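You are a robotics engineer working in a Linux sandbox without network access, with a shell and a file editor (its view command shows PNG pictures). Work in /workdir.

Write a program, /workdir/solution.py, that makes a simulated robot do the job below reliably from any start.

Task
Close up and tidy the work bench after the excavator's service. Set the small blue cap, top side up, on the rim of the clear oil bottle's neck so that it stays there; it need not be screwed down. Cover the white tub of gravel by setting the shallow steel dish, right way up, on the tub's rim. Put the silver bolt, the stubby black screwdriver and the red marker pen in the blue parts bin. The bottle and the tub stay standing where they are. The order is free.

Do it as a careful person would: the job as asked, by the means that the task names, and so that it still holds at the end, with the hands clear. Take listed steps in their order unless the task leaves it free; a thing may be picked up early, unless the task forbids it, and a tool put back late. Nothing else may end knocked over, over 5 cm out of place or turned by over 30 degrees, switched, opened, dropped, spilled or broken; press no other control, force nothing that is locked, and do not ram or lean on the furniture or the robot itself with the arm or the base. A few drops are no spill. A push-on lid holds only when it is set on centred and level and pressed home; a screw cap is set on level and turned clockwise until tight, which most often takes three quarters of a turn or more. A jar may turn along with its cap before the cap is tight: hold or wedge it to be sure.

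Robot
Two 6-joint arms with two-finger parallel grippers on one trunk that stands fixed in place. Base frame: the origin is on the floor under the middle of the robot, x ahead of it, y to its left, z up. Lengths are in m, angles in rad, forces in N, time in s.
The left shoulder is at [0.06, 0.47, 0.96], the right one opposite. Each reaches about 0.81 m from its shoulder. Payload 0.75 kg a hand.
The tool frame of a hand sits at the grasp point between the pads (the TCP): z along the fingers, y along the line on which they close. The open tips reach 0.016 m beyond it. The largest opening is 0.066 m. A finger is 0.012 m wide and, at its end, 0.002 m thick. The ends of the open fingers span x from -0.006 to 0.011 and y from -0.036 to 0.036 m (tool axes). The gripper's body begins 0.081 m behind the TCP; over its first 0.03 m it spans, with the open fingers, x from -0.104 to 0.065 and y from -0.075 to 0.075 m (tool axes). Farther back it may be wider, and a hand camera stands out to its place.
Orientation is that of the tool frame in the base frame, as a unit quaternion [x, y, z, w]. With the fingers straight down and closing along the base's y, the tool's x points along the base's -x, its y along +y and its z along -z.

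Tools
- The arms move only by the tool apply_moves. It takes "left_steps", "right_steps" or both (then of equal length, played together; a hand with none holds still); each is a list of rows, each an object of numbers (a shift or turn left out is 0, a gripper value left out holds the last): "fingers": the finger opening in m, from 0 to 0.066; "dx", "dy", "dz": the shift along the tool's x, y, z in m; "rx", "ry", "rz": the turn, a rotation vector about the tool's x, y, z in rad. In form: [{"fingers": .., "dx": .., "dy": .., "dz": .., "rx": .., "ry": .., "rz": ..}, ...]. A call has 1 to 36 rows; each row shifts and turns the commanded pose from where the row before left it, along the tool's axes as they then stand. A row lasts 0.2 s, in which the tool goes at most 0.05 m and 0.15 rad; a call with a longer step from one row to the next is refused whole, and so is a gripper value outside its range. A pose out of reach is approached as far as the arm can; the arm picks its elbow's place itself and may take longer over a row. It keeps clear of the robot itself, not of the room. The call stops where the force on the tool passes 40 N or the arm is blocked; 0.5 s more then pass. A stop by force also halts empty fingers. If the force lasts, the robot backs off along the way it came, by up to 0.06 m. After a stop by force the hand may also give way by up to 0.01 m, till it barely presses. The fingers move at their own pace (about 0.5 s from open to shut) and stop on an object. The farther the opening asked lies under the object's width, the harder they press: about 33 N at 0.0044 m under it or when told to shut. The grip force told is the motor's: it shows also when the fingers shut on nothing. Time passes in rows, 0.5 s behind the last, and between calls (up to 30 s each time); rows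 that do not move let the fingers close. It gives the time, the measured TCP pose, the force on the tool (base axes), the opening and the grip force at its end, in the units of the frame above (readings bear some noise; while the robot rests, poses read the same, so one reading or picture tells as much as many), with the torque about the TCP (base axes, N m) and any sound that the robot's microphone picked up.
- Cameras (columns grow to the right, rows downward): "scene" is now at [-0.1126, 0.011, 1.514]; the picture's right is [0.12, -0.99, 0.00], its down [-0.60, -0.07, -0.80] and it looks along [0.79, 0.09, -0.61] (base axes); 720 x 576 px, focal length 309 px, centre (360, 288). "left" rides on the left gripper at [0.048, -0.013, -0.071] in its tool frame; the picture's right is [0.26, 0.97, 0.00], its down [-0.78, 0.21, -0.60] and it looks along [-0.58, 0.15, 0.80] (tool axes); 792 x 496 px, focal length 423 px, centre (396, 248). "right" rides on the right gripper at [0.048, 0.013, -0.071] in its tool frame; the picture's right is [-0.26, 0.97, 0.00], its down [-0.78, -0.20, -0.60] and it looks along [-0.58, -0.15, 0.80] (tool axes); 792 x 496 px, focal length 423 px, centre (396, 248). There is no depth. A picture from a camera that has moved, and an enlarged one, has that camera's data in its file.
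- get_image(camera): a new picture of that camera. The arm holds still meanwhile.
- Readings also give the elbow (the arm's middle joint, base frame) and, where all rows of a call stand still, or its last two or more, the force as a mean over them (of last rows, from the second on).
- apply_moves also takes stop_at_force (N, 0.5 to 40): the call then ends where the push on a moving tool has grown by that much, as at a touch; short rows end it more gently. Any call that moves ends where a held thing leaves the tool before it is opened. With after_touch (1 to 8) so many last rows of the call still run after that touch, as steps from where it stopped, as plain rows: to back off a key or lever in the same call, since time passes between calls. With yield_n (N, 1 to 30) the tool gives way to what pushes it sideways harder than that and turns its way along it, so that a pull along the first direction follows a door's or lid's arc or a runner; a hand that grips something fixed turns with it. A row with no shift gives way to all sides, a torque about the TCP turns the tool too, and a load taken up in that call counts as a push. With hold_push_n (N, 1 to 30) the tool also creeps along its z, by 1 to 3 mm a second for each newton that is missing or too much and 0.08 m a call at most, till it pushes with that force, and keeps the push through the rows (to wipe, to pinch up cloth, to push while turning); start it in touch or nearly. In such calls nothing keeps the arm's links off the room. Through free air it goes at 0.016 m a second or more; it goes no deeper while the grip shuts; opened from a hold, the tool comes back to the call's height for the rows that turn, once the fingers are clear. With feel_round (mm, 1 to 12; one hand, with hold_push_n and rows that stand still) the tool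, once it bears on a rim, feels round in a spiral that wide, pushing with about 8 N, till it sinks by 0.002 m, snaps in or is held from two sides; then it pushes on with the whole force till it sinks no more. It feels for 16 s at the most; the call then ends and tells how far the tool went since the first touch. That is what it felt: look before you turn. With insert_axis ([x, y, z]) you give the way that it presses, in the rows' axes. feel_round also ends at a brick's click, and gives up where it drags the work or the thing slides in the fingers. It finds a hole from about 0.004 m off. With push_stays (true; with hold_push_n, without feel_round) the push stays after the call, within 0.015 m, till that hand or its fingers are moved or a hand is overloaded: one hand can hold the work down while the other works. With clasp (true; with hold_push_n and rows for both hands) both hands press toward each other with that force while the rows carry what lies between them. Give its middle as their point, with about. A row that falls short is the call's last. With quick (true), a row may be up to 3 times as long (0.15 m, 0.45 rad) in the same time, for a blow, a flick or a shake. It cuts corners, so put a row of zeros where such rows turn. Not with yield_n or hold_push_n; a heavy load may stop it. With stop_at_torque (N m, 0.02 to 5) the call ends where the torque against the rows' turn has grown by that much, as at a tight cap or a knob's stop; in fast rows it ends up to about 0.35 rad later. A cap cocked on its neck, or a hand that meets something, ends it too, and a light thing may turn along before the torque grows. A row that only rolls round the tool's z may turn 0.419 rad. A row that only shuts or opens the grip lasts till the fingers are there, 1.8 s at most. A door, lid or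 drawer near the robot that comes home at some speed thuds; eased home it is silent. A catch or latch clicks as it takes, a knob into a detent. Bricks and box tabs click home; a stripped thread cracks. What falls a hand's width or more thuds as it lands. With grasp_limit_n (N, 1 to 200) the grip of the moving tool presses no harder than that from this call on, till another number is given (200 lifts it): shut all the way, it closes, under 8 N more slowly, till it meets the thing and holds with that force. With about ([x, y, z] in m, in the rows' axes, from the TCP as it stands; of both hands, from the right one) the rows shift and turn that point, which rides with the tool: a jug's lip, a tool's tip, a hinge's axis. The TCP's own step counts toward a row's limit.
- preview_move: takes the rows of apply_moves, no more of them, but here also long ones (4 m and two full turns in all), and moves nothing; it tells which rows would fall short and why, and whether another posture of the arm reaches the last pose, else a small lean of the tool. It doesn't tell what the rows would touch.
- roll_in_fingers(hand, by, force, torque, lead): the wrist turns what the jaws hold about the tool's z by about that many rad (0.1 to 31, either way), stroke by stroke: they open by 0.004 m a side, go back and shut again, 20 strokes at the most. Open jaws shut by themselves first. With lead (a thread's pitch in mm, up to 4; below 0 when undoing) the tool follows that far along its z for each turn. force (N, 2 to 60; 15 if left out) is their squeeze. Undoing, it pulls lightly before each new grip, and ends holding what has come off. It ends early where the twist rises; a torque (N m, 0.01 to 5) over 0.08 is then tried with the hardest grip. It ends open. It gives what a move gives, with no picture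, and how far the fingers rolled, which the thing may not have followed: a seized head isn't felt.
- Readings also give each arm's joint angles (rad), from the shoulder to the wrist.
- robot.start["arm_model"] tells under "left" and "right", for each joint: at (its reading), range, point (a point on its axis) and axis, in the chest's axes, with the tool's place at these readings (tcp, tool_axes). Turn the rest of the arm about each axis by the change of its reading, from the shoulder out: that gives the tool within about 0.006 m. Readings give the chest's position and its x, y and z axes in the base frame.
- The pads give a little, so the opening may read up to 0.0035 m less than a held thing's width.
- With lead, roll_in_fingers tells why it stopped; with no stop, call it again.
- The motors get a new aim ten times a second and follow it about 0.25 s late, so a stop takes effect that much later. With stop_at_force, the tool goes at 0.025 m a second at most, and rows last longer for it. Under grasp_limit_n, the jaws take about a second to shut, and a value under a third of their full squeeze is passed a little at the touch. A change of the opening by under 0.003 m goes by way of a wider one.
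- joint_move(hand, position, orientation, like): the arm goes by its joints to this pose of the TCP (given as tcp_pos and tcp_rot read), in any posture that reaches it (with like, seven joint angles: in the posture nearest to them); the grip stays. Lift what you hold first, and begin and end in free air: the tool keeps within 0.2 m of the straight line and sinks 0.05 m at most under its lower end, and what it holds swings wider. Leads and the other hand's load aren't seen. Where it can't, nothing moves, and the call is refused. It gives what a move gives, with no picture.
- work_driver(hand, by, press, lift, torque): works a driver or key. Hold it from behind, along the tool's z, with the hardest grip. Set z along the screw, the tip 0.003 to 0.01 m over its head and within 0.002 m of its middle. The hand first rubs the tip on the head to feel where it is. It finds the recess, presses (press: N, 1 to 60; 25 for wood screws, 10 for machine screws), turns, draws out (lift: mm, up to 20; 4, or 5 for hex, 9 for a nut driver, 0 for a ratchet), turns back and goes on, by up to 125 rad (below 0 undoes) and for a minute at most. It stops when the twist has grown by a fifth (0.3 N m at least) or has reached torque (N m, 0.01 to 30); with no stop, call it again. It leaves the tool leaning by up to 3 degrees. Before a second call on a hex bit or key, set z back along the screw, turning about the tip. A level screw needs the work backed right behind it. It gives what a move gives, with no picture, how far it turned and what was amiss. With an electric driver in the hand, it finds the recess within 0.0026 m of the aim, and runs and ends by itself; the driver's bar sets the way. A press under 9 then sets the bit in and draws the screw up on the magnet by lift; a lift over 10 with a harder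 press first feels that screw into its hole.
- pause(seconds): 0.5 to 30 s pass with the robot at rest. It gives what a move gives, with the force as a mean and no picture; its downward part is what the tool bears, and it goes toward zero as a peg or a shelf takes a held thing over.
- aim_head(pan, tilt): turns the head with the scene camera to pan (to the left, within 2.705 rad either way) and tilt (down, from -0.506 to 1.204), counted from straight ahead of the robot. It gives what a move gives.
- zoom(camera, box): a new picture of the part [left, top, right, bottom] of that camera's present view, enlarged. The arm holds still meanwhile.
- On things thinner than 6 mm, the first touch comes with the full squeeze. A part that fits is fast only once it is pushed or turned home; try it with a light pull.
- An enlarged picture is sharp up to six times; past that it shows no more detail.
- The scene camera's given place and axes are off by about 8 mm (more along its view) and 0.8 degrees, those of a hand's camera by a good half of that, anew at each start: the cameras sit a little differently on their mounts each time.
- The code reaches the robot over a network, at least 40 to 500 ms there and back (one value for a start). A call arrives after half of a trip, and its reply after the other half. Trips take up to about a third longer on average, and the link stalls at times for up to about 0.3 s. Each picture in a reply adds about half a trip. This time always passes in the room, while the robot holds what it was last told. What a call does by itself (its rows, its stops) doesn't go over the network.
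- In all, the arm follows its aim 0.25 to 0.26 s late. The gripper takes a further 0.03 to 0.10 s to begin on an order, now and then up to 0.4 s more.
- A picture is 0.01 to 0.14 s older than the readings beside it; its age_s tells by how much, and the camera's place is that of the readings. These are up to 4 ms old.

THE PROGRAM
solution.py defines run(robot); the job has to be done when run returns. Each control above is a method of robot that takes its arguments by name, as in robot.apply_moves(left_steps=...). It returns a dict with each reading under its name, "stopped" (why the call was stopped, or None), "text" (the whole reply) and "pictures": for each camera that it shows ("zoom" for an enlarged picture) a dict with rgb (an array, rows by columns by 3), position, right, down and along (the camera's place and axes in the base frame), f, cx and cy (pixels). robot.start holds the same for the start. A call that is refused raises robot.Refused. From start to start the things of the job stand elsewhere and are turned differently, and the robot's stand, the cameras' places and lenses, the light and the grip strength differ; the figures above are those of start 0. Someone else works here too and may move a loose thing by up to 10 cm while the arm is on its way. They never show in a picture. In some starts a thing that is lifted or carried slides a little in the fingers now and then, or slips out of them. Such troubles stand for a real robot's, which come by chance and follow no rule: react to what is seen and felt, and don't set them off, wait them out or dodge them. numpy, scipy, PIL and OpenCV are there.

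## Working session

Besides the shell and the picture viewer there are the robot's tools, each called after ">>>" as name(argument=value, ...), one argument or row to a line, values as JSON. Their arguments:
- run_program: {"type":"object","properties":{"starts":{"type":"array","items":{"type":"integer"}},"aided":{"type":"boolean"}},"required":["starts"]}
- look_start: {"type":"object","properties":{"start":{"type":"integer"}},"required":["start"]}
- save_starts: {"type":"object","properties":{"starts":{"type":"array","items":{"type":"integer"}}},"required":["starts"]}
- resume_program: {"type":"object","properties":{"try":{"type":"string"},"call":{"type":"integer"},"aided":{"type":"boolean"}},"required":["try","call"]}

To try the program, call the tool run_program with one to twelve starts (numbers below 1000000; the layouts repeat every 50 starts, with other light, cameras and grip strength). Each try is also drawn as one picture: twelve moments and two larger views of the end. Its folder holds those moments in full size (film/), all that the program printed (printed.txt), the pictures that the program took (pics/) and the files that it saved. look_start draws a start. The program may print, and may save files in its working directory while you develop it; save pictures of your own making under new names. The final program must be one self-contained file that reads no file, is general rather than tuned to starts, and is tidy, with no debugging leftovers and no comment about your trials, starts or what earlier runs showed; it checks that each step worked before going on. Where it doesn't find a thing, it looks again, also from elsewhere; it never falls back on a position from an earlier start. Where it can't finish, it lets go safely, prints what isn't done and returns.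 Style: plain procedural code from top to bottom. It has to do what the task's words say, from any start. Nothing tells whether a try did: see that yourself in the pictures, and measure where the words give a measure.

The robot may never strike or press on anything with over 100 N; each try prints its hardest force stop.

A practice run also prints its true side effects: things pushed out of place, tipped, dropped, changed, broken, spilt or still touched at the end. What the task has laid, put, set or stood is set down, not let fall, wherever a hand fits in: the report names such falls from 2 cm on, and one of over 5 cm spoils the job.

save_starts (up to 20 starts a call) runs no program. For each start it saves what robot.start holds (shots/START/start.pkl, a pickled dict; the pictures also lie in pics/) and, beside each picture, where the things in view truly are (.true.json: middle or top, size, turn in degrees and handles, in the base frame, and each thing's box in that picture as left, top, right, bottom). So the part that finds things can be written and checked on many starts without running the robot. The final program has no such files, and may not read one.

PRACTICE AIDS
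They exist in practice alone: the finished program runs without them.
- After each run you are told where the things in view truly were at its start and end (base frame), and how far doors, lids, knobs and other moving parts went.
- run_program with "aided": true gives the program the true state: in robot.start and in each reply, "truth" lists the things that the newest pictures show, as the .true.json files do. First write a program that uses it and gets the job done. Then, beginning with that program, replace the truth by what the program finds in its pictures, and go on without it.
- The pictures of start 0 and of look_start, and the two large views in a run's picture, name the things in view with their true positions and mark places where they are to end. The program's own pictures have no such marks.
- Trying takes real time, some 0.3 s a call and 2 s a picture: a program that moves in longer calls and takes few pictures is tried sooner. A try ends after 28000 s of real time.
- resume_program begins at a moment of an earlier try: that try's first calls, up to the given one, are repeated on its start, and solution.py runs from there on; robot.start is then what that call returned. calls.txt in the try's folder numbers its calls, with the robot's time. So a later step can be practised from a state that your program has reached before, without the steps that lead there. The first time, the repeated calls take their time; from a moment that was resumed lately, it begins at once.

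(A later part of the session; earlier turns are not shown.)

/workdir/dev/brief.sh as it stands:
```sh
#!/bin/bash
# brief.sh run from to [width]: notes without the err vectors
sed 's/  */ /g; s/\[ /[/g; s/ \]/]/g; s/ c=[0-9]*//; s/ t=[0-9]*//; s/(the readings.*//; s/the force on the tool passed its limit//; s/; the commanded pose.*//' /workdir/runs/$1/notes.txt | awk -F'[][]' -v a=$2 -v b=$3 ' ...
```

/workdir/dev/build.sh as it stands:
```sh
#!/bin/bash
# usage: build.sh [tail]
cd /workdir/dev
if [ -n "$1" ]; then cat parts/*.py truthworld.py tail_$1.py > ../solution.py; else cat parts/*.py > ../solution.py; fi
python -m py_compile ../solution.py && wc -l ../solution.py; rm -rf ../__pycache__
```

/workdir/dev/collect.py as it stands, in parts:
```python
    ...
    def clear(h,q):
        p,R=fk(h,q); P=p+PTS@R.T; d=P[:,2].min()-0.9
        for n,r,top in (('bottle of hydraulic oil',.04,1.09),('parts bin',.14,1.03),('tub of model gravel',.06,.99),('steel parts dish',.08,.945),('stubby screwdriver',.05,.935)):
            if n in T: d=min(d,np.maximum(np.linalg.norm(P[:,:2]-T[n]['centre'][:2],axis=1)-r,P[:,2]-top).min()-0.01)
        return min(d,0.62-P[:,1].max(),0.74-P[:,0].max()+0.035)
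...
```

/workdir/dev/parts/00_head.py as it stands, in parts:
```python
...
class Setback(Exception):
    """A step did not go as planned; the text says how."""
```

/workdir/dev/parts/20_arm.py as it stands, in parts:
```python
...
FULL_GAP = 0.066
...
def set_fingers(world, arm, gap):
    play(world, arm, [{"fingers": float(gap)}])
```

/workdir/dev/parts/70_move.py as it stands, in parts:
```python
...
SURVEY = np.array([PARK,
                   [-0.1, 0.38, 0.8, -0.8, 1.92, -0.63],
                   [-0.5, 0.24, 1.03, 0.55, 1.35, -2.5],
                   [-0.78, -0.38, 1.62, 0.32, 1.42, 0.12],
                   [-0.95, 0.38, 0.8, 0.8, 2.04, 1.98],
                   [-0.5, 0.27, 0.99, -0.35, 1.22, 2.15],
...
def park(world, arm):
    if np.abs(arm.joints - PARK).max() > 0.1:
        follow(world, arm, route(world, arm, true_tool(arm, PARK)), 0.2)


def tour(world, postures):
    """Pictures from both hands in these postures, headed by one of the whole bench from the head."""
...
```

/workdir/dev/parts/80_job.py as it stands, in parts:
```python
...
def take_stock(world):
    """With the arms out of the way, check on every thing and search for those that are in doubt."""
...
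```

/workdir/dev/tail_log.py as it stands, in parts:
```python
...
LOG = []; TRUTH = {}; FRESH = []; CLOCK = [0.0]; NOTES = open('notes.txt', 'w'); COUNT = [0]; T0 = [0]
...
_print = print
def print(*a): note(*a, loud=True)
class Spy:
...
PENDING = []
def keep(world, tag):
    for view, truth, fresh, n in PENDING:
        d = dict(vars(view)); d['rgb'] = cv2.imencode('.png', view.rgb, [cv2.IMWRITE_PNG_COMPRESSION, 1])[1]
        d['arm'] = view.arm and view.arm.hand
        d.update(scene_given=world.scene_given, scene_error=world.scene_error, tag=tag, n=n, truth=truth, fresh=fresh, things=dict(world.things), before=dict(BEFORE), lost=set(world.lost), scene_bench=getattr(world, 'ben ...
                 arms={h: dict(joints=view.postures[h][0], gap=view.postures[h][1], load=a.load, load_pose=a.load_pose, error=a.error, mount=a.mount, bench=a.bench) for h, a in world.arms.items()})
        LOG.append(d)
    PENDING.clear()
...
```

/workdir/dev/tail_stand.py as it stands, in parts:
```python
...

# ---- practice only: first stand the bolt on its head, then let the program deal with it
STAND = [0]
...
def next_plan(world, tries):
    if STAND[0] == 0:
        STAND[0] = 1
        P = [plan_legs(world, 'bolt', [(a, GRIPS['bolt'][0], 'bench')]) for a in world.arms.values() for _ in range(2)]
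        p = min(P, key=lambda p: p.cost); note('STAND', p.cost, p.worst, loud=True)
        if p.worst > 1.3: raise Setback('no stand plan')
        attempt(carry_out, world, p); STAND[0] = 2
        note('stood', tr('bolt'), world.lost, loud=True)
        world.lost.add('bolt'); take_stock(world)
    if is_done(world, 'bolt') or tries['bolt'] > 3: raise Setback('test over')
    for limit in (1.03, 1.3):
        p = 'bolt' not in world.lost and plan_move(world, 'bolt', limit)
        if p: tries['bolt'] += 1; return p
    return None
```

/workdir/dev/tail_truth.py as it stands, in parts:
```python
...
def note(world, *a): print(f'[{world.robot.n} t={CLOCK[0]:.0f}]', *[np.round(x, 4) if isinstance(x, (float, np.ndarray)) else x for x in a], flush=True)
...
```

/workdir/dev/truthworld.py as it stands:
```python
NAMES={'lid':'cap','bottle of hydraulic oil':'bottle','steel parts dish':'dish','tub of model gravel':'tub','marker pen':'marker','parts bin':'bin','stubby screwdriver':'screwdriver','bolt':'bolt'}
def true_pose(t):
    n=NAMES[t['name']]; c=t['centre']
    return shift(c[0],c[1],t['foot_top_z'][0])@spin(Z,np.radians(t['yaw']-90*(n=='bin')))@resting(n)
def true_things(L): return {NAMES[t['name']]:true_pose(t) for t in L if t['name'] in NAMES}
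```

```bash
cd /workdir/dev; for r in 043_start276 043_start288 034_start188 026_start76 027_start88 041_start200; do echo $r; ./brief.sh $r 0 999 130 | grep "search\|stock\|Setback" | awk '!(/^\[41\]/ && $NF!="LOST")' | sed "s/{'marker.*//" | uniq -c; done; python - <<'E'
s=open('tail_stand.py').read()
i=s.index('# ---- practice only')
s=open('tail_log.py').read()+s[i:]
s=s.replace("""        world.lost.add('bolt'); take_stock(world)
""","""        world.lost.add('bolt')
        for arm in world.arms.values(): park(world, arm); set_fingers(world, arm, FULL_GAP)
        LOG.clear(); PENDING.clear(); tour(world, SURVEY[1::2]); tour(world, SURVEY[::2]); keep(world, 'stock'); raise Setback('pictures taken')
""")
open('tail_stand2.py','w').write(s)
E
./build.sh stand2
```

```text
043_start276
      1 [41] search screwdriver LOST
      1 [69] search screwdriver LOST
      1 [95] search screwdriver LOST
      1 [95] search screwdriver 0.25/1.0 err [0. 2. -3.] z 916 tilt 0
      1 [95] stock set() 
      1 [255] stock set() 
043_start288
      1 [41] search dish LOST
      1 [41] search screwdriver LOST
      1 [69] search dish 0.16/4.2 err [-1.3 -5.7 0.] z 921 tilt 0
      1 [69] search screwdriver 0.36/3.0 err [-0.8 -4. -3.] z 916 tilt 0
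      1 [69] stock set() 
      1 [270] stock set() 
034_start188
      1 [81] Setback: the screwdriver is not where it was expected.
      1 [112] stock set() 
      1 [193] Setback: the dish cannot be set down there with this grip.
      1 [194] Setback: the left arm was stopped: stopped in row 6 (left hand):  at 40 N 
      1 [196] Setback: the dish cannot be set down there with this grip.
      1 [197] Setback: the left arm was stopped: stopped in row 8 (left hand):  at 40 N 
      1 [200] Setback: the left arm was stopped: stopped in row 7 (left hand):  at 40 N 
      1 [201] Setback: the left arm was stopped: stopped in row 6 (left hand):  at 40 N 
      1 [204] Setback: the left arm was stopped: stopped in row 5 (left hand):  at 40 N 
      1 [205] Setback: the left arm was stopped: stopped in row 9 (left hand):  at 40 N 
      1 [208] Setback: the left arm was stopped: stopped in row 8 (left hand):  at 40 N 
      1 [209] Setback: the left arm was stopped: stopped in row 28 (left hand):  at 40 N 
      1 [210] Setback: the left arm was stopped: stopped in row 19 (left hand):  at 40 N 
      1 [220] Setback: the dish is not where it was expected.
      1 [251] search dish LOST
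      1 [251] search screwdriver -0.58/1.4 err [-23.8 -4.2 -0.] z 918 tilt 100
     16 [277] search dish LOST
      1 [277] stock {'dish'} 
      1 [349] search dish LOST
      1 [349] search screwdriver -0.67/1.5 err [-23.8 -4.2 -0.] z 918 tilt 100
     16 [376] search dish LOST
      1 [376] stock {'dish'} 
026_start76
      1 [41] search screwdriver LOST
      1 [67] search screwdriver 0.20/2.3 err [-0.4 3.3 -3.] z 916 tilt 0
      1 [67] stock set() 
      1 [172] Setback: the right arm was stopped: stopped in row 9 (right hand): the held thing left the tool
      1 [201] stock set() 
      1 [271] stock set() 
027_start88
      1 [57] Setback: the marker is not in the fingers.
      1 [86] search marker LOST
      1 [86] stock 
      1 [166] Setback: the left arm was stopped: stopped in row 18 (left hand):  at 40 N 
      1 [167] Setback: the left arm was stopped: stopped in row 5 (left hand):  at 40 N 
      1 [170] Setback: the left arm was stopped: stopped in row 7 (left hand):  at 40 N 
      1 [283] search marker LOST
      1 [283] stock 
041_start200
      1 [48] Setback: the marker is not where it was expected.
      1 [79] search marker LOST
      1 [105] stock set() 
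      1 [269] stock set() 
1713 ../solution.py
```

```bash
cd /workdir/dev; sed -i "s/LOG.clear(); PENDING.clear(); tour/LOG[:] = [d for d in LOG if d['tag'] == 'survey']; PENDING.clear(); tour/" tail_stand2.py; python - <<'E'
s=open('/workdir/dev/tail_stand2.py').read()
s=s.replace("def print(*a): note(*a, loud=True)","def print(*a): note(*a, loud=not str(a[0]).startswith('Not done'))")
open('/workdir/dev/tail_stand2.py','w').write(s)
E
./build.sh stand2; df -h /workdir | tail -1
```

```text
1713 ../solution.py
/dev/vda        252G  2.6G   79G   4% /
```

>>> run_program(
  starts=[276,288,326,153,157,164,162,131,169,137],
  aided=true,
)

```text
start 276: the program ran to its end; ended at 208 s after 99 calls; force stops 0; side effects: none; picture: runs/044_start276/film.png
truly, at the start (base frame, m): lid middle [0.44, -0.6, 0.908], turned -90.0 degrees; bottle of hydraulic oil middle [0.393, -0.452, 0.994], turned 112.0 degrees; steel parts dish middle [0.508, -0.15, 0.921], turned 92.0 degrees; tub of model gravel middle [0.33, -0.3, 0.943], turned -26.0 degrees; marker pen middle [0.41, 0.33, 0.909], turned 149.0 degrees; parts bin middle [0.361, 0.12, 0.962], turned 40.0 degrees; stubby screwdriver middle [0.308, -0.067, 0.916], turned 3.0 degrees; bolt middle [0.312, -0.159, 0.909], turned -35.0 degrees; kitchen scale middle [0.62, 0.31, 0.909], turned -90.0 degrees
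truly, at the end (base frame, m): lid middle [0.44, -0.6, 0.908], turned -90.0 degrees; bottle of hydraulic oil middle [0.393, -0.452, 0.994], turned 112.0 degrees; steel parts dish middle [0.508, -0.15, 0.921], turned 92.0 degrees; tub of model gravel middle [0.33, -0.3, 0.943], turned -26.0 degrees; marker pen middle [0.41, 0.33, 0.909], turned 149.0 degrees; parts bin middle [0.361, 0.12, 0.962], turned 40.0 degrees; stubby screwdriver middle [0.308, -0.067, 0.916], turned 3.0 degrees; bolt middle [0.312, -0.159, 0.909], turned -35.0 degrees; right bench drawer middle [0.418, -0.47, 0.789], slid to 0.0 (shut 0.0, open 0.34); kitchen scale tare button middle [0.534, 0.255, 0.919], slid to -0.0 (shut 0.0, open 0.002); kitchen scale middle [0.62, 0.31, 0.909], turned -90.0 degrees
truly, parts that move: right bench drawer slides from 0 (shut) to 340 (open) mm: 0 at the start, 0 to 0 on the way, 0 at the end; kitchen scale tare button slides from 0 (shut) to 2 (open) mm: -0 at the start, -0 to -0 on the way, -0 at the end; charger start key slides from 0 (shut) to 2 (open) mm: -0 at the start, -0 to -0 on the way, -0 at the end; left bench drawer slides from 0 (shut) to 340 (open) mm: 0 at the start, 0 to 0 on the way, 0 at the end
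[41 t=71 c=21] STAND 9.74 1.07
[48 t=105 c=23] Setback: the bolt has to be gripped in another way.
[50 t=109 c=23] stood {'name': 'bolt', 'centre': [0.312, -0.159, 0.909], 'size': [0.058, 0.02, 0.017], 'yaw': -35.0, 'tilt': 0, 'foot_top_z': [0.9, 0.917]} set()
[99 t=206 c=24] Setback: pictures taken.
[99 t=206 c=24] end: real 288 views 31

start 288: the program ran to its end; ended at 75 s after 41 calls; force stops 0; side effects: none; picture: runs/044_start288/film.png
truly, at the start (base frame, m): lid middle [0.59, -0.35, 0.908], turned -90.0 degrees; bottle of hydraulic oil middle [0.676, -0.28, 0.994], turned -9.0 degrees; steel parts dish middle [0.67, 0.11, 0.921], turned -90.0 degrees; tub of model gravel middle [0.497, -0.117, 0.943], turned -102.0 degrees; marker pen middle [0.539, 0.505, 0.909], turned -5.0 degrees; parts bin middle [0.674, 0.333, 0.962], turned 112.0 degrees; stubby screwdriver middle [0.45, 0.284, 0.916], turned -64.0 degrees; bolt middle [0.52, 0.082, 0.909], turned 21.0 degrees
truly, at the end (base frame, m): lid middle [0.59, -0.35, 0.908], turned -90.0 degrees; bottle of hydraulic oil middle [0.676, -0.28, 0.994], turned -9.0 degrees; steel parts dish middle [0.67, 0.11, 0.921], turned -90.0 degrees; tub of model gravel middle [0.497, -0.117, 0.943], turned -102.0 degrees; marker pen middle [0.539, 0.505, 0.909], turned -5.0 degrees; parts bin middle [0.674, 0.333, 0.962], turned 112.0 degrees; stubby screwdriver middle [0.45, 0.284, 0.916], turned -64.0 degrees; bolt middle [0.52, 0.082, 0.909], turned 21.0 degrees
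truly, parts that move: kitchen scale tare button slides from 0 (shut) to 2 (open) mm: -0 at the start, -0 to -0 on the way, -0 at the end; left bench drawer slides from 0 (shut) to 340 (open) mm: 0 at the start, 0 to 0 on the way, 0 at the end; right bench drawer slides from 0 (shut) to 340 (open) mm: 0 at the start, 0 to 0 on the way, 0 at the end
[41 t=72 c=16] STAND 51.87 2.05
[41 t=72 c=16] Setback: no stand plan.
[41 t=72 c=16] end: real 153 views 15

start 326: the program ran to its end; ended at 225 s after 119 calls; force stops 0; side effects: none; picture: runs/044_start326/film.png
truly, at the start (base frame, m): lid middle [0.44, -0.6, 0.908], turned -90.0 degrees; bottle of hydraulic oil middle [0.393, -0.452, 0.994], turned 112.0 degrees; steel parts dish middle [0.508, -0.15, 0.921], turned 92.0 degrees; tub of model gravel middle [0.33, -0.3, 0.943], turned -26.0 degrees; marker pen middle [0.41, 0.33, 0.909], turned 149.0 degrees; parts bin middle [0.361, 0.12, 0.962], turned 40.0 degrees; stubby screwdriver middle [0.308, -0.067, 0.916], turned 3.0 degrees; bolt middle [0.312, -0.159, 0.909], turned -35.0 degrees; kitchen scale tare button middle [0.534, 0.255, 0.919], slid to -0.0 (shut 0.0, open 0.002); kitchen scale middle [0.62, 0.31, 0.909], turned -90.0 degrees
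truly, at the end (base frame, m): lid middle [0.44, -0.6, 0.908], turned -90.0 degrees; bottle of hydraulic oil middle [0.393, -0.452, 0.994], turned 112.0 degrees; steel parts dish middle [0.508, -0.15, 0.921], turned 92.0 degrees; tub of model gravel middle [0.33, -0.3, 0.943], turned -26.0 degrees; marker pen middle [0.41, 0.33, 0.909], turned 149.0 degrees; parts bin middle [0.361, 0.12, 0.962], turned 40.0 degrees; stubby screwdriver middle [0.308, -0.067, 0.916], turned 3.0 degrees; bolt middle [0.301, -0.183, 0.928], turned -157.0 degrees; right bench drawer middle [0.418, -0.47, 0.789], slid to 0.0 (shut 0.0, open 0.34); kitchen scale tare button middle [0.534, 0.255, 0.919], slid to -0.0 (shut 0.0, open 0.002); kitchen scale middle [0.62, 0.31, 0.909], turned -90.0 degrees
truly, parts that move: kitchen scale tare button slides from 0 (shut) to 2 (open) mm: -0 at the start, -0 to -0 on the way, -0 at the end; right bench drawer slides from 0 (shut) to 340 (open) mm: 0 at the start, 0 to 0 on the way, 0 at the end; charger start key slides from 0 (shut) to 2 (open) mm: -0 at the start, -0 to -0 on the way, -0 at the end; left bench drawer slides from 0 (shut) to 340 (open) mm: 0 at the start, 0 to 0 on the way, 0 at the end
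[41 t=70 c=15] STAND 9.22 1.11
[70 t=127 c=20] stood {'name': 'bolt', 'centre': [0.301, -0.183, 0.928], 'size': [0.058, 0.02, 0.017], 'yaw': -157.0, 'tilt': 94, 'foot_top_z': [0.899, 0.958]} set()
[119 t=224 c=22] Setback: pictures taken.
[119 t=224 c=22] end: real 389 views 31

start 153: the program ran to its end; ended at 239 s after 108 calls; force stops 0; side effects: none; picture: runs/044_start153/film.png
truly, at the start (base frame, m): lid middle [0.44, -0.4, 0.908], turned -90.0 degrees; bottle of hydraulic oil middle [0.532, -0.3, 0.994], turned 35.0 degrees; steel parts dish middle [0.52, 0.06, 0.921], turned -90.0 degrees; tub of model gravel middle [0.493, -0.106, 0.943], turned -25.0 degrees; marker pen middle [0.428, 0.427, 0.909], turned -103.0 degrees; parts bin middle [0.388, 0.248, 0.962], turned 94.0 degrees; stubby screwdriver middle [0.365, 0.046, 0.916], turned 59.0 degrees; bolt middle [0.304, -0.029, 0.909], turned 178.0 degrees; kitchen scale tare button middle [0.534, 0.455, 0.919], slid to -0.0 (shut 0.0, open 0.002); kitchen scale middle [0.62, 0.51, 0.909], turned -90.0 degrees; left bench drawer middle [0.418, 0.315, 0.789], slid to 0.0 (shut 0.0, open 0.34); right bench drawer middle [0.418, -0.27, 0.789], slid to 0.0 (shut 0.0, open 0.34)
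truly, at the end (base frame, m): lid middle [0.44, -0.4, 0.908], turned -90.0 degrees; bottle of hydraulic oil middle [0.532, -0.3, 0.994], turned 35.0 degrees; steel parts dish middle [0.52, 0.06, 0.921], turned -90.0 degrees; tub of model gravel middle [0.493, -0.106, 0.943], turned -25.0 degrees; marker pen middle [0.428, 0.427, 0.909], turned -103.0 degrees; parts bin middle [0.388, 0.248, 0.962], turned 94.0 degrees; stubby screwdriver middle [0.365, 0.046, 0.916], turned 59.0 degrees; bolt middle [0.329, -0.121, 0.909], turned -151.0 degrees; kitchen scale tare button middle [0.534, 0.455, 0.919], slid to -0.0 (shut 0.0, open 0.002); kitchen scale middle [0.62, 0.51, 0.909], turned -90.0 degrees; left bench drawer middle [0.418, 0.315, 0.789], slid to 0.0 (shut 0.0, open 0.34); right bench drawer middle [0.418, -0.27, 0.789], slid to 0.0 (shut 0.0, open 0.34)
truly, parts that move: kitchen scale tare button slides from 0 (shut) to 2 (open) mm: -0 at the start, -0 to -0 on the way, -0 at the end; left bench drawer slides from 0 (shut) to 340 (open) mm: 0 at the start, 0 to 0 on the way, 0 at the end; right bench drawer slides from 0 (shut) to 340 (open) mm: 0 at the start, 0 to 0 on the way, 0 at the end; charger start key slides from 0 (shut) to 2 (open) mm: -0 at the start, -0 to -0 on the way, -0 at the end; oil flow dial turns from -120 (shut) to 120 (open) degrees: 0 at the start, 0 to 0 on the way, 0 at the end; transmitter power switch slides from -12 (shut) to 0 (open) mm: -0 at the start, -0 to -0 on the way, -0 at the end; left stick turns from 0 (shut) to 25 (open) degrees: 0 at the start, 0 to 0 on the way, 0 at the end
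[41 t=65 c=15] STAND 2.35 0.95
[57 t=143 c=17] Setback: the bolt is not where it was expected.
[59 t=146 c=17] stood {'name': 'bolt', 'centre': [0.329, -0.121, 0.909], 'size': [0.058, 0.02, 0.017], 'yaw': -151.0, 'tilt': 0, 'foot_top_z': [0.9, 0.917]} {'bolt'}
[108 t=238 c=19] Setback: pictures taken.
[108 t=238 c=19] end: real 337 views 31

start 157: the program ran to its end; ended at 255 s after 118 calls; force stops 0; side effects: none; picture: runs/044_start157/film.png
truly, at the start (base frame, m): lid middle [0.44, -0.4, 0.908], turned -90.0 degrees; bottle of hydraulic oil middle [0.38, -0.22, 0.994], turned 8.0 degrees; steel parts dish middle [0.51, 0.06, 0.921], turned -90.0 degrees; tub of model gravel middle [0.493, -0.089, 0.943], turned -4.0 degrees; marker pen middle [0.418, 0.507, 0.909], turned -143.0 degrees; parts bin middle [0.435, 0.292, 0.962], turned -88.0 degrees; stubby screwdriver middle [0.29, 0.123, 0.916], turned 110.0 degrees; bolt middle [0.331, -0.051, 0.909], turned -138.0 degrees; kitchen scale tare button middle [0.534, 0.455, 0.919], slid to -0.0 (shut 0.0, open 0.002); kitchen scale middle [0.62, 0.51, 0.909], turned -90.0 degrees; left bench drawer middle [0.418, 0.315, 0.789], slid to 0.0 (shut 0.0, open 0.34); right bench drawer middle [0.418, -0.27, 0.789], slid to 0.0 (shut 0.0, open 0.34)
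truly, at the end (base frame, m): lid middle [0.44, -0.4, 0.908], turned -90.0 degrees; bottle of hydraulic oil middle [0.38, -0.22, 0.994], turned 8.0 degrees; steel parts dish middle [0.51, 0.06, 0.921], turned -90.0 degrees; tub of model gravel middle [0.493, -0.089, 0.943], turned -4.0 degrees; marker pen middle [0.418, 0.507, 0.909], turned -143.0 degrees; parts bin middle [0.435, 0.292, 0.962], turned -88.0 degrees; stubby screwdriver middle [0.29, 0.123, 0.916], turned 110.0 degrees; bolt middle [0.384, -0.039, 0.928], turned -172.0 degrees; kitchen scale tare button middle [0.534, 0.455, 0.919], slid to -0.0 (shut 0.0, open 0.002); kitchen scale middle [0.62, 0.51, 0.909], turned -90.0 degrees; left bench drawer middle [0.418, 0.315, 0.789], slid to 0.0 (shut 0.0, open 0.34); right bench drawer middle [0.418, -0.27, 0.789], slid to 0.0 (shut 0.0, open 0.34)
truly, parts that move: kitchen scale tare button slides from 0 (shut) to 2 (open) mm: -0 at the start, -0 to -0 on the way, -0 at the end; left bench drawer slides from 0 (shut) to 340 (open) mm: 0 at the start, 0 to 0 on the way, 0 at the end; right bench drawer slides from 0 (shut) to 340 (open) mm: 0 at the start, 0 to 0 on the way, 0 at the end; charger start key slides from 0 (shut) to 2 (open) mm: -0 at the start, -0 to -0 on the way, -0 at the end; oil flow dial turns from -120 (shut) to 120 (open) degrees: 0 at the start, 0 to 0 on the way, 0 at the end; transmitter power switch slides from -12 (shut) to 0 (open) mm: -0 at the start, -0 to -0 on the way, -0 at the end; left stick turns from 0 (shut) to 25 (open) degrees: 0 at the start, 0 to 0 on the way, 0 at the end
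[41 t=73 c=15] STAND 2.37 0.99
[69 t=150 c=19] stood {'name': 'bolt', 'centre': [0.384, -0.039, 0.928], 'size': [0.058, 0.02, 0.017], 'yaw': -172.0, 'tilt': 94, 'foot_top_z': [0.899, 0.958]} set()
[118 t=253 c=21] Setback: pictures taken.
[118 t=253 c=21] end: real 406 views 31

start 164: the program ran to its end; ended at 294 s after 117 calls; force stops 0; side effects: none; picture: runs/044_start164/film.png
truly, at the start (base frame, m): lid middle [0.54, -0.3, 0.908], turned -90.0 degrees; bottle of hydraulic oil middle [0.452, -0.133, 0.994], turned -70.0 degrees; steel parts dish middle [0.62, 0.16, 0.921], turned -90.0 degrees; tub of model gravel middle [0.566, -0.004, 0.943], turned -78.0 degrees; marker pen middle [0.438, 0.493, 0.909], turned -175.0 degrees; parts bin middle [0.536, 0.349, 0.962], turned -79.0 degrees; stubby screwdriver middle [0.441, 0.163, 0.916], turned 85.0 degrees; bolt middle [0.438, -0.024, 0.909], turned 145.0 degrees
truly, at the end (base frame, m): lid middle [0.54, -0.3, 0.908], turned -90.0 degrees; bottle of hydraulic oil middle [0.452, -0.133, 0.994], turned -70.0 degrees; steel parts dish middle [0.62, 0.16, 0.921], turned -90.0 degrees; tub of model gravel middle [0.566, -0.004, 0.943], turned -78.0 degrees; marker pen middle [0.438, 0.493, 0.909], turned -175.0 degrees; parts bin middle [0.536, 0.349, 0.962], turned -79.0 degrees; stubby screwdriver middle [0.441, 0.163, 0.916], turned 85.0 degrees; bolt middle [0.469, 0.062, 0.928], turned -150.0 degrees; kitchen scale tare button middle [0.634, 0.555, 0.919], slid to -0.0 (shut 0.0, open 0.002); left bench drawer middle [0.518, 0.415, 0.789], slid to 0.0 (shut 0.0, open 0.34)
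truly, parts that move: left bench drawer slides from 0 (shut) to 340 (open) mm: 0 at the start, 0 to 0 on the way, 0 at the end; kitchen scale tare button slides from 0 (shut) to 2 (open) mm: -0 at the start, -0 to -0 on the way, -0 at the end; right bench drawer slides from 0 (shut) to 340 (open) mm: 0 at the start, 0 to 0 on the way, 0 at the end; oil flow dial turns from -120 (shut) to 120 (open) degrees: 0 at the start, 0 to 0 on the way, 0 at the end; charger start key slides from 0 (shut) to 2 (open) mm: -0 at the start, -0 to -0 on the way, -0 at the end
[41 t=86 c=15] STAND 2.35 0.95
[68 t=172 c=19] stood {'name': 'bolt', 'centre': [0.469, 0.062, 0.928], 'size': [0.058, 0.02, 0.017], 'yaw': -150.0, 'tilt': 94, 'foot_top_z': [0.899, 0.958]} set()
[117 t=289 c=20] Setback: pictures taken.
[117 t=289 c=20] end: real 398 views 31

start 162: the program ran to its end; ended at 246 s after 120 calls; force stops 0; side effects: none; picture: runs/044_start162/film.png
truly, at the start (base frame, m): lid middle [0.49, -0.45, 0.908], turned -90.0 degrees; bottle of hydraulic oil middle [0.422, -0.384, 0.994], turned 9.0 degrees; steel parts dish middle [0.57, 0.01, 0.921], turned -90.0 degrees; tub of model gravel middle [0.441, -0.163, 0.943], turned -58.0 degrees; marker pen middle [0.392, 0.414, 0.909], turned 55.0 degrees; parts bin middle [0.511, 0.234, 0.962], turned -99.0 degrees; stubby screwdriver middle [0.344, 0.089, 0.916], turned -169.0 degrees; bolt middle [0.403, -0.042, 0.909], turned 172.0 degrees; kitchen scale tare button middle [0.584, 0.405, 0.919], slid to -0.0 (shut 0.0, open 0.002); right bench drawer middle [0.468, -0.32, 0.789], slid to 0.0 (shut 0.0, open 0.34); kitchen scale middle [0.67, 0.46, 0.909], turned -90.0 degrees
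truly, at the end (base frame, m): lid middle [0.49, -0.45, 0.908], turned -90.0 degrees; bottle of hydraulic oil middle [0.422, -0.384, 0.994], turned 9.0 degrees; steel parts dish middle [0.57, 0.01, 0.921], turned -90.0 degrees; tub of model gravel middle [0.441, -0.163, 0.943], turned -58.0 degrees; marker pen middle [0.392, 0.414, 0.909], turned 55.0 degrees; parts bin middle [0.511, 0.234, 0.962], turned -99.0 degrees; stubby screwdriver middle [0.344, 0.089, 0.916], turned -169.0 degrees; bolt middle [0.363, -0.023, 0.928], turned -163.0 degrees; right bench drawer middle [0.468, -0.32, 0.789], slid to 0.0 (shut 0.0, open 0.34); kitchen scale middle [0.67, 0.46, 0.909], turned -90.0 degrees
truly, parts that move: kitchen scale tare button slides from 0 (shut) to 2 (open) mm: -0 at the start, -0 to -0 on the way, -0 at the end; right bench drawer slides from 0 (shut) to 340 (open) mm: 0 at the start, 0 to 0 on the way, 0 at the end; left bench drawer slides from 0 (shut) to 340 (open) mm: 0 at the start, 0 to 0 on the way, 0 at the end; charger start key slides from 0 (shut) to 2 (open) mm: -0 at the start, -0 to -0 on the way, -0 at the end
[41 t=69 c=20] STAND 2.35 0.95
[71 t=146 c=24] stood {'name': 'bolt', 'centre': [0.363, -0.023, 0.928], 'size': [0.058, 0.02, 0.017], 'yaw': -163.0, 'tilt': 94, 'foot_top_z': [0.899, 0.958]} set()
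[120 t=244 c=26] Setback: pictures taken.
[120 t=244 c=26] end: real 382 views 31

start 131: the program ran to its end; ended at 229 s after 120 calls; force stops 0; side effects: none; picture: runs/044_start131/film.png
truly, at the start (base frame, m): lid middle [0.49, -0.35, 0.908], turned -90.0 degrees; bottle of hydraulic oil middle [0.412, -0.234, 0.994], turned 1.0 degrees; steel parts dish middle [0.558, 0.11, 0.921], turned -160.0 degrees; tub of model gravel middle [0.491, -0.087, 0.943], turned -73.0 degrees; marker pen middle [0.356, 0.545, 0.909], turned 26.0 degrees; parts bin middle [0.435, 0.365, 0.962], turned 100.0 degrees; stubby screwdriver middle [0.378, 0.166, 0.916], turned 81.0 degrees; bolt middle [0.394, 0.056, 0.909], turned 158.0 degrees
truly, at the end (base frame, m): lid middle [0.49, -0.35, 0.908], turned -90.0 degrees; bottle of hydraulic oil middle [0.412, -0.234, 0.994], turned 1.0 degrees; steel parts dish middle [0.558, 0.11, 0.921], turned -160.0 degrees; tub of model gravel middle [0.491, -0.087, 0.943], turned -73.0 degrees; marker pen middle [0.356, 0.545, 0.909], turned 26.0 degrees; parts bin middle [0.435, 0.365, 0.962], turned 100.0 degrees; stubby screwdriver middle [0.378, 0.166, 0.916], turned 81.0 degrees; bolt middle [0.431, 0.01, 0.928], turned -180.0 degrees; left bench drawer middle [0.468, 0.365, 0.789], slid to 0.0 (shut 0.0, open 0.34)
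truly, parts that move: left bench drawer slides from 0 (shut) to 340 (open) mm: 0 at the start, 0 to 0 on the way, 0 at the end; kitchen scale tare button slides from 0 (shut) to 2 (open) mm: -0 at the start, -0 to -0 on the way, -0 at the end; charger start key slides from 0 (shut) to 2 (open) mm: -0 at the start, -0 to -0 on the way, -0 at the end; right bench drawer slides from 0 (shut) to 340 (open) mm: 0 at the start, 0 to 0 on the way, 0 at the end; oil flow dial turns from -120 (shut) to 120 (open) degrees: 0 at the start, 0 to 0 on the way, 0 at the end; transmitter power switch slides from -12 (shut) to 0 (open) mm: -0 at the start, -0 to -0 on the way, -0 at the end
[41 t=67 c=15] STAND 2.51 0.96
[71 t=136 c=21] stood {'name': 'bolt', 'centre': [0.431, 0.01, 0.928], 'size': [0.058, 0.02, 0.017], 'yaw': -180.0, 'tilt': 94, 'foot_top_z': [0.899, 0.958]} set()
[120 t=228 c=22] Setback: pictures taken.
[120 t=228 c=22] end: real 383 views 31

start 169: the program ran to its end; ended at 69 s after 41 calls; force stops 0; side effects: none; picture: runs/044_start169/film.png
truly, at the start (base frame, m): lid middle [0.54, -0.4, 0.908], turned -90.0 degrees; bottle of hydraulic oil middle [0.576, -0.252, 0.994], turned -12.0 degrees; steel parts dish middle [0.646, 0.05, 0.921], turned -92.0 degrees; tub of model gravel middle [0.45, 0.0, 0.943], turned 95.0 degrees; marker pen middle [0.526, 0.554, 0.909], turned 150.0 degrees; parts bin middle [0.534, 0.281, 0.962], turned -78.0 degrees; stubby screwdriver middle [0.394, 0.12, 0.916], turned 165.0 degrees; bolt middle [0.507, 0.15, 0.909], turned 163.0 degrees
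truly, at the end (base frame, m): lid middle [0.54, -0.4, 0.908], turned -90.0 degrees; bottle of hydraulic oil middle [0.576, -0.252, 0.994], turned -12.0 degrees; steel parts dish middle [0.646, 0.05, 0.921], turned -92.0 degrees; tub of model gravel middle [0.45, 0.0, 0.943], turned 95.0 degrees; marker pen middle [0.526, 0.554, 0.909], turned 150.0 degrees; parts bin middle [0.534, 0.281, 0.962], turned -78.0 degrees; stubby screwdriver middle [0.394, 0.12, 0.916], turned 165.0 degrees; bolt middle [0.507, 0.15, 0.909], turned 163.0 degrees
truly, parts that move: kitchen scale tare button slides from 0 (shut) to 2 (open) mm: -0 at the start, -0 to -0 on the way, -0 at the end; left bench drawer slides from 0 (shut) to 340 (open) mm: 0 at the start, 0 to 0 on the way, 0 at the end; charger start key slides from 0 (shut) to 2 (open) mm: -0 at the start, -0 to -0 on the way, -0 at the end; right bench drawer slides from 0 (shut) to 340 (open) mm: 0 at the start, 0 to 0 on the way, 0 at the end
[41 t=68 c=15] STAND 54.98 2.15
[41 t=68 c=15] Setback: no stand plan.
[41 t=68 c=15] end: real 108 views 15

start 137: the program ran to its end; ended at 205 s after 97 calls; force stops 0; side effects: none; picture: runs/044_start137/film.png
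truly, at the start (base frame, m): lid middle [0.54, -0.5, 0.908], turned -90.0 degrees; bottle of hydraulic oil middle [0.459, -0.496, 0.994], turned 58.0 degrees; steel parts dish middle [0.62, -0.04, 0.921], turned -90.0 degrees; tub of model gravel middle [0.41, -0.221, 0.943], turned -119.0 degrees; marker pen middle [0.495, 0.35, 0.909], turned 20.0 degrees; parts bin middle [0.517, 0.215, 0.962], turned 96.0 degrees; stubby screwdriver middle [0.506, -0.04, 0.916], turned 88.0 degrees; bolt middle [0.48, 0.034, 0.909], turned 176.0 degrees; kitchen scale tare button middle [0.634, 0.355, 0.919], slid to -0.0 (shut 0.0, open 0.002)
truly, at the end (base frame, m): lid middle [0.54, -0.5, 0.908], turned -90.0 degrees; bottle of hydraulic oil middle [0.459, -0.496, 0.994], turned 58.0 degrees; steel parts dish middle [0.62, -0.04, 0.921], turned -90.0 degrees; tub of model gravel middle [0.41, -0.221, 0.943], turned -119.0 degrees; marker pen middle [0.495, 0.35, 0.909], turned 20.0 degrees; parts bin middle [0.517, 0.215, 0.962], turned 96.0 degrees; stubby screwdriver middle [0.506, -0.04, 0.916], turned 88.0 degrees; bolt middle [0.48, 0.034, 0.909], turned 176.0 degrees; right bench drawer middle [0.518, -0.37, 0.789], slid to 0.0 (shut 0.0, open 0.34)
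truly, parts that move: kitchen scale tare button slides from 0 (shut) to 2 (open) mm: -0 at the start, -0 to -0 on the way, -0 at the end; right bench drawer slides from 0 (shut) to 340 (open) mm: 0 at the start, 0 to 0 on the way, 0 at the end; left bench drawer slides from 0 (shut) to 340 (open) mm: 0 at the start, 0 to 0 on the way, 0 at the end; charger start key slides from 0 (shut) to 2 (open) mm: -0 at the start, -0 to -0 on the way, -0 at the end
[41 t=72 c=16] STAND 2.39 0.95
[46 t=100 c=16] Setback: the bolt has to be gripped in another way.
[48 t=104 c=16] stood {'name': 'bolt', 'centre': [0.48, 0.034, 0.909], 'size': [0.058, 0.02, 0.017], 'yaw': 176.0, 'tilt': 0, 'foot_top_z': [0.9, 0.917]} set()
[97 t=204 c=18] Setback: pictures taken.
[97 t=204 c=18] end: real 334 views 31
```

```bash
cd /workdir; ls; ls dev dev/parts; ls runs | tail -30; cat dev/build.sh; wc -l dev/parts/*.py; ls /tmp/*.py 2>/dev/null
```

```text
dev
pics
runs
shots
solution.py
start0
dev:
aligned.pkl
anchor.py
anchor2.py
ba.pkl
ba.py
ba2.pkl
binview.py
brief.sh
build.sh
cache1.py
capstat.py
chk0.py
collect.py
edit.py
errmodel.py
final.py
find1.py
find2.py
fit1.py
fit2.py
fit3.py
fit4.py
fit5.py
geo.py
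griptest.py
handgrid.py
kin.py
lag.py
layouts.py
load.py
loadstat.py
loadtest.py
loc1.py
look1.py
maskview.py
ortho1.py
ov.py
parts
plantest.py
probe_state.pkl
profiles.py
reg.py
replay.py
rng.sh
routetest.py
sheet.py
show.sh
stress.py
survey_design.py
tail_capx.py
tail_force.py
tail_lag.py
tail_log.py
tail_probe.py
tail_stand.py
tail_stand2.py
tail_survey.py
tail_truth.py
tips0.py
truthworld.py

dev/parts:
00_head.py
10_geometry.py
20_arm.py
30_calib.py
40_shapes.py
50_see.py
55_track.py
60_plan.py
70_move.py
80_job.py
042_start259
042_start261
042_start263
042_start265
042_start266
042_start268
042_start269
042_start271
043_start272
043_start273
043_start275
043_start276
043_start277
043_start278
043_start280
043_start281
043_start283
043_start286
043_start287
043_start288
044_start131
044_start137
044_start153
044_start157
044_start162
044_start164
044_start169
044_start276
044_start288
044_start326
#!/bin/bash
# usage: build.sh [tail]
cd /workdir/dev
if [ -n "$1" ]; then cat parts/*.py truthworld.py tail_$1.py > ../solution.py; else cat parts/*.py > ../solution.py; fi
python -m py_compile ../solution.py && wc -l ../solution.py; rm -rf ../__pycache__
   24 dev/parts/00_head.py
   79 dev/parts/10_geometry.py
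  159 dev/parts/20_arm.py
  188 dev/parts/30_calib.py
  138 dev/parts/40_shapes.py
  300 dev/parts/50_see.py
  135 dev/parts/55_track.py
  231 dev/parts/60_plan.py
  109 dev/parts/70_move.py
  237 dev/parts/80_job.py
 1600 total
/tmp/50_old.py
/tmp/a.py
/tmp/all.py
/tmp/c88.py
/tmp/d2.py
/tmp/d3.py
/tmp/dishscan.py
/tmp/e1.py
/tmp/e2.py
/tmp/e3.py
/tmp/e4.py
/tmp/e5.py
/tmp/e6.py
/tmp/e7.py
/tmp/mk.py
/tmp/p19.py
/tmp/p2.py
/tmp/r1.py
/tmp/seat.py
/tmp/st.py
/tmp/st2.py
/tmp/st3.py
/tmp/sw.py
/tmp/sw2.py
/tmp/t.py
/tmp/t1.py
/tmp/t19.py
/tmp/t2.py
/tmp/t3.py
/tmp/t4.py
/tmp/t5.py
/tmp/t6.py
/tmp/t7.py
/tmp/t8.py
```

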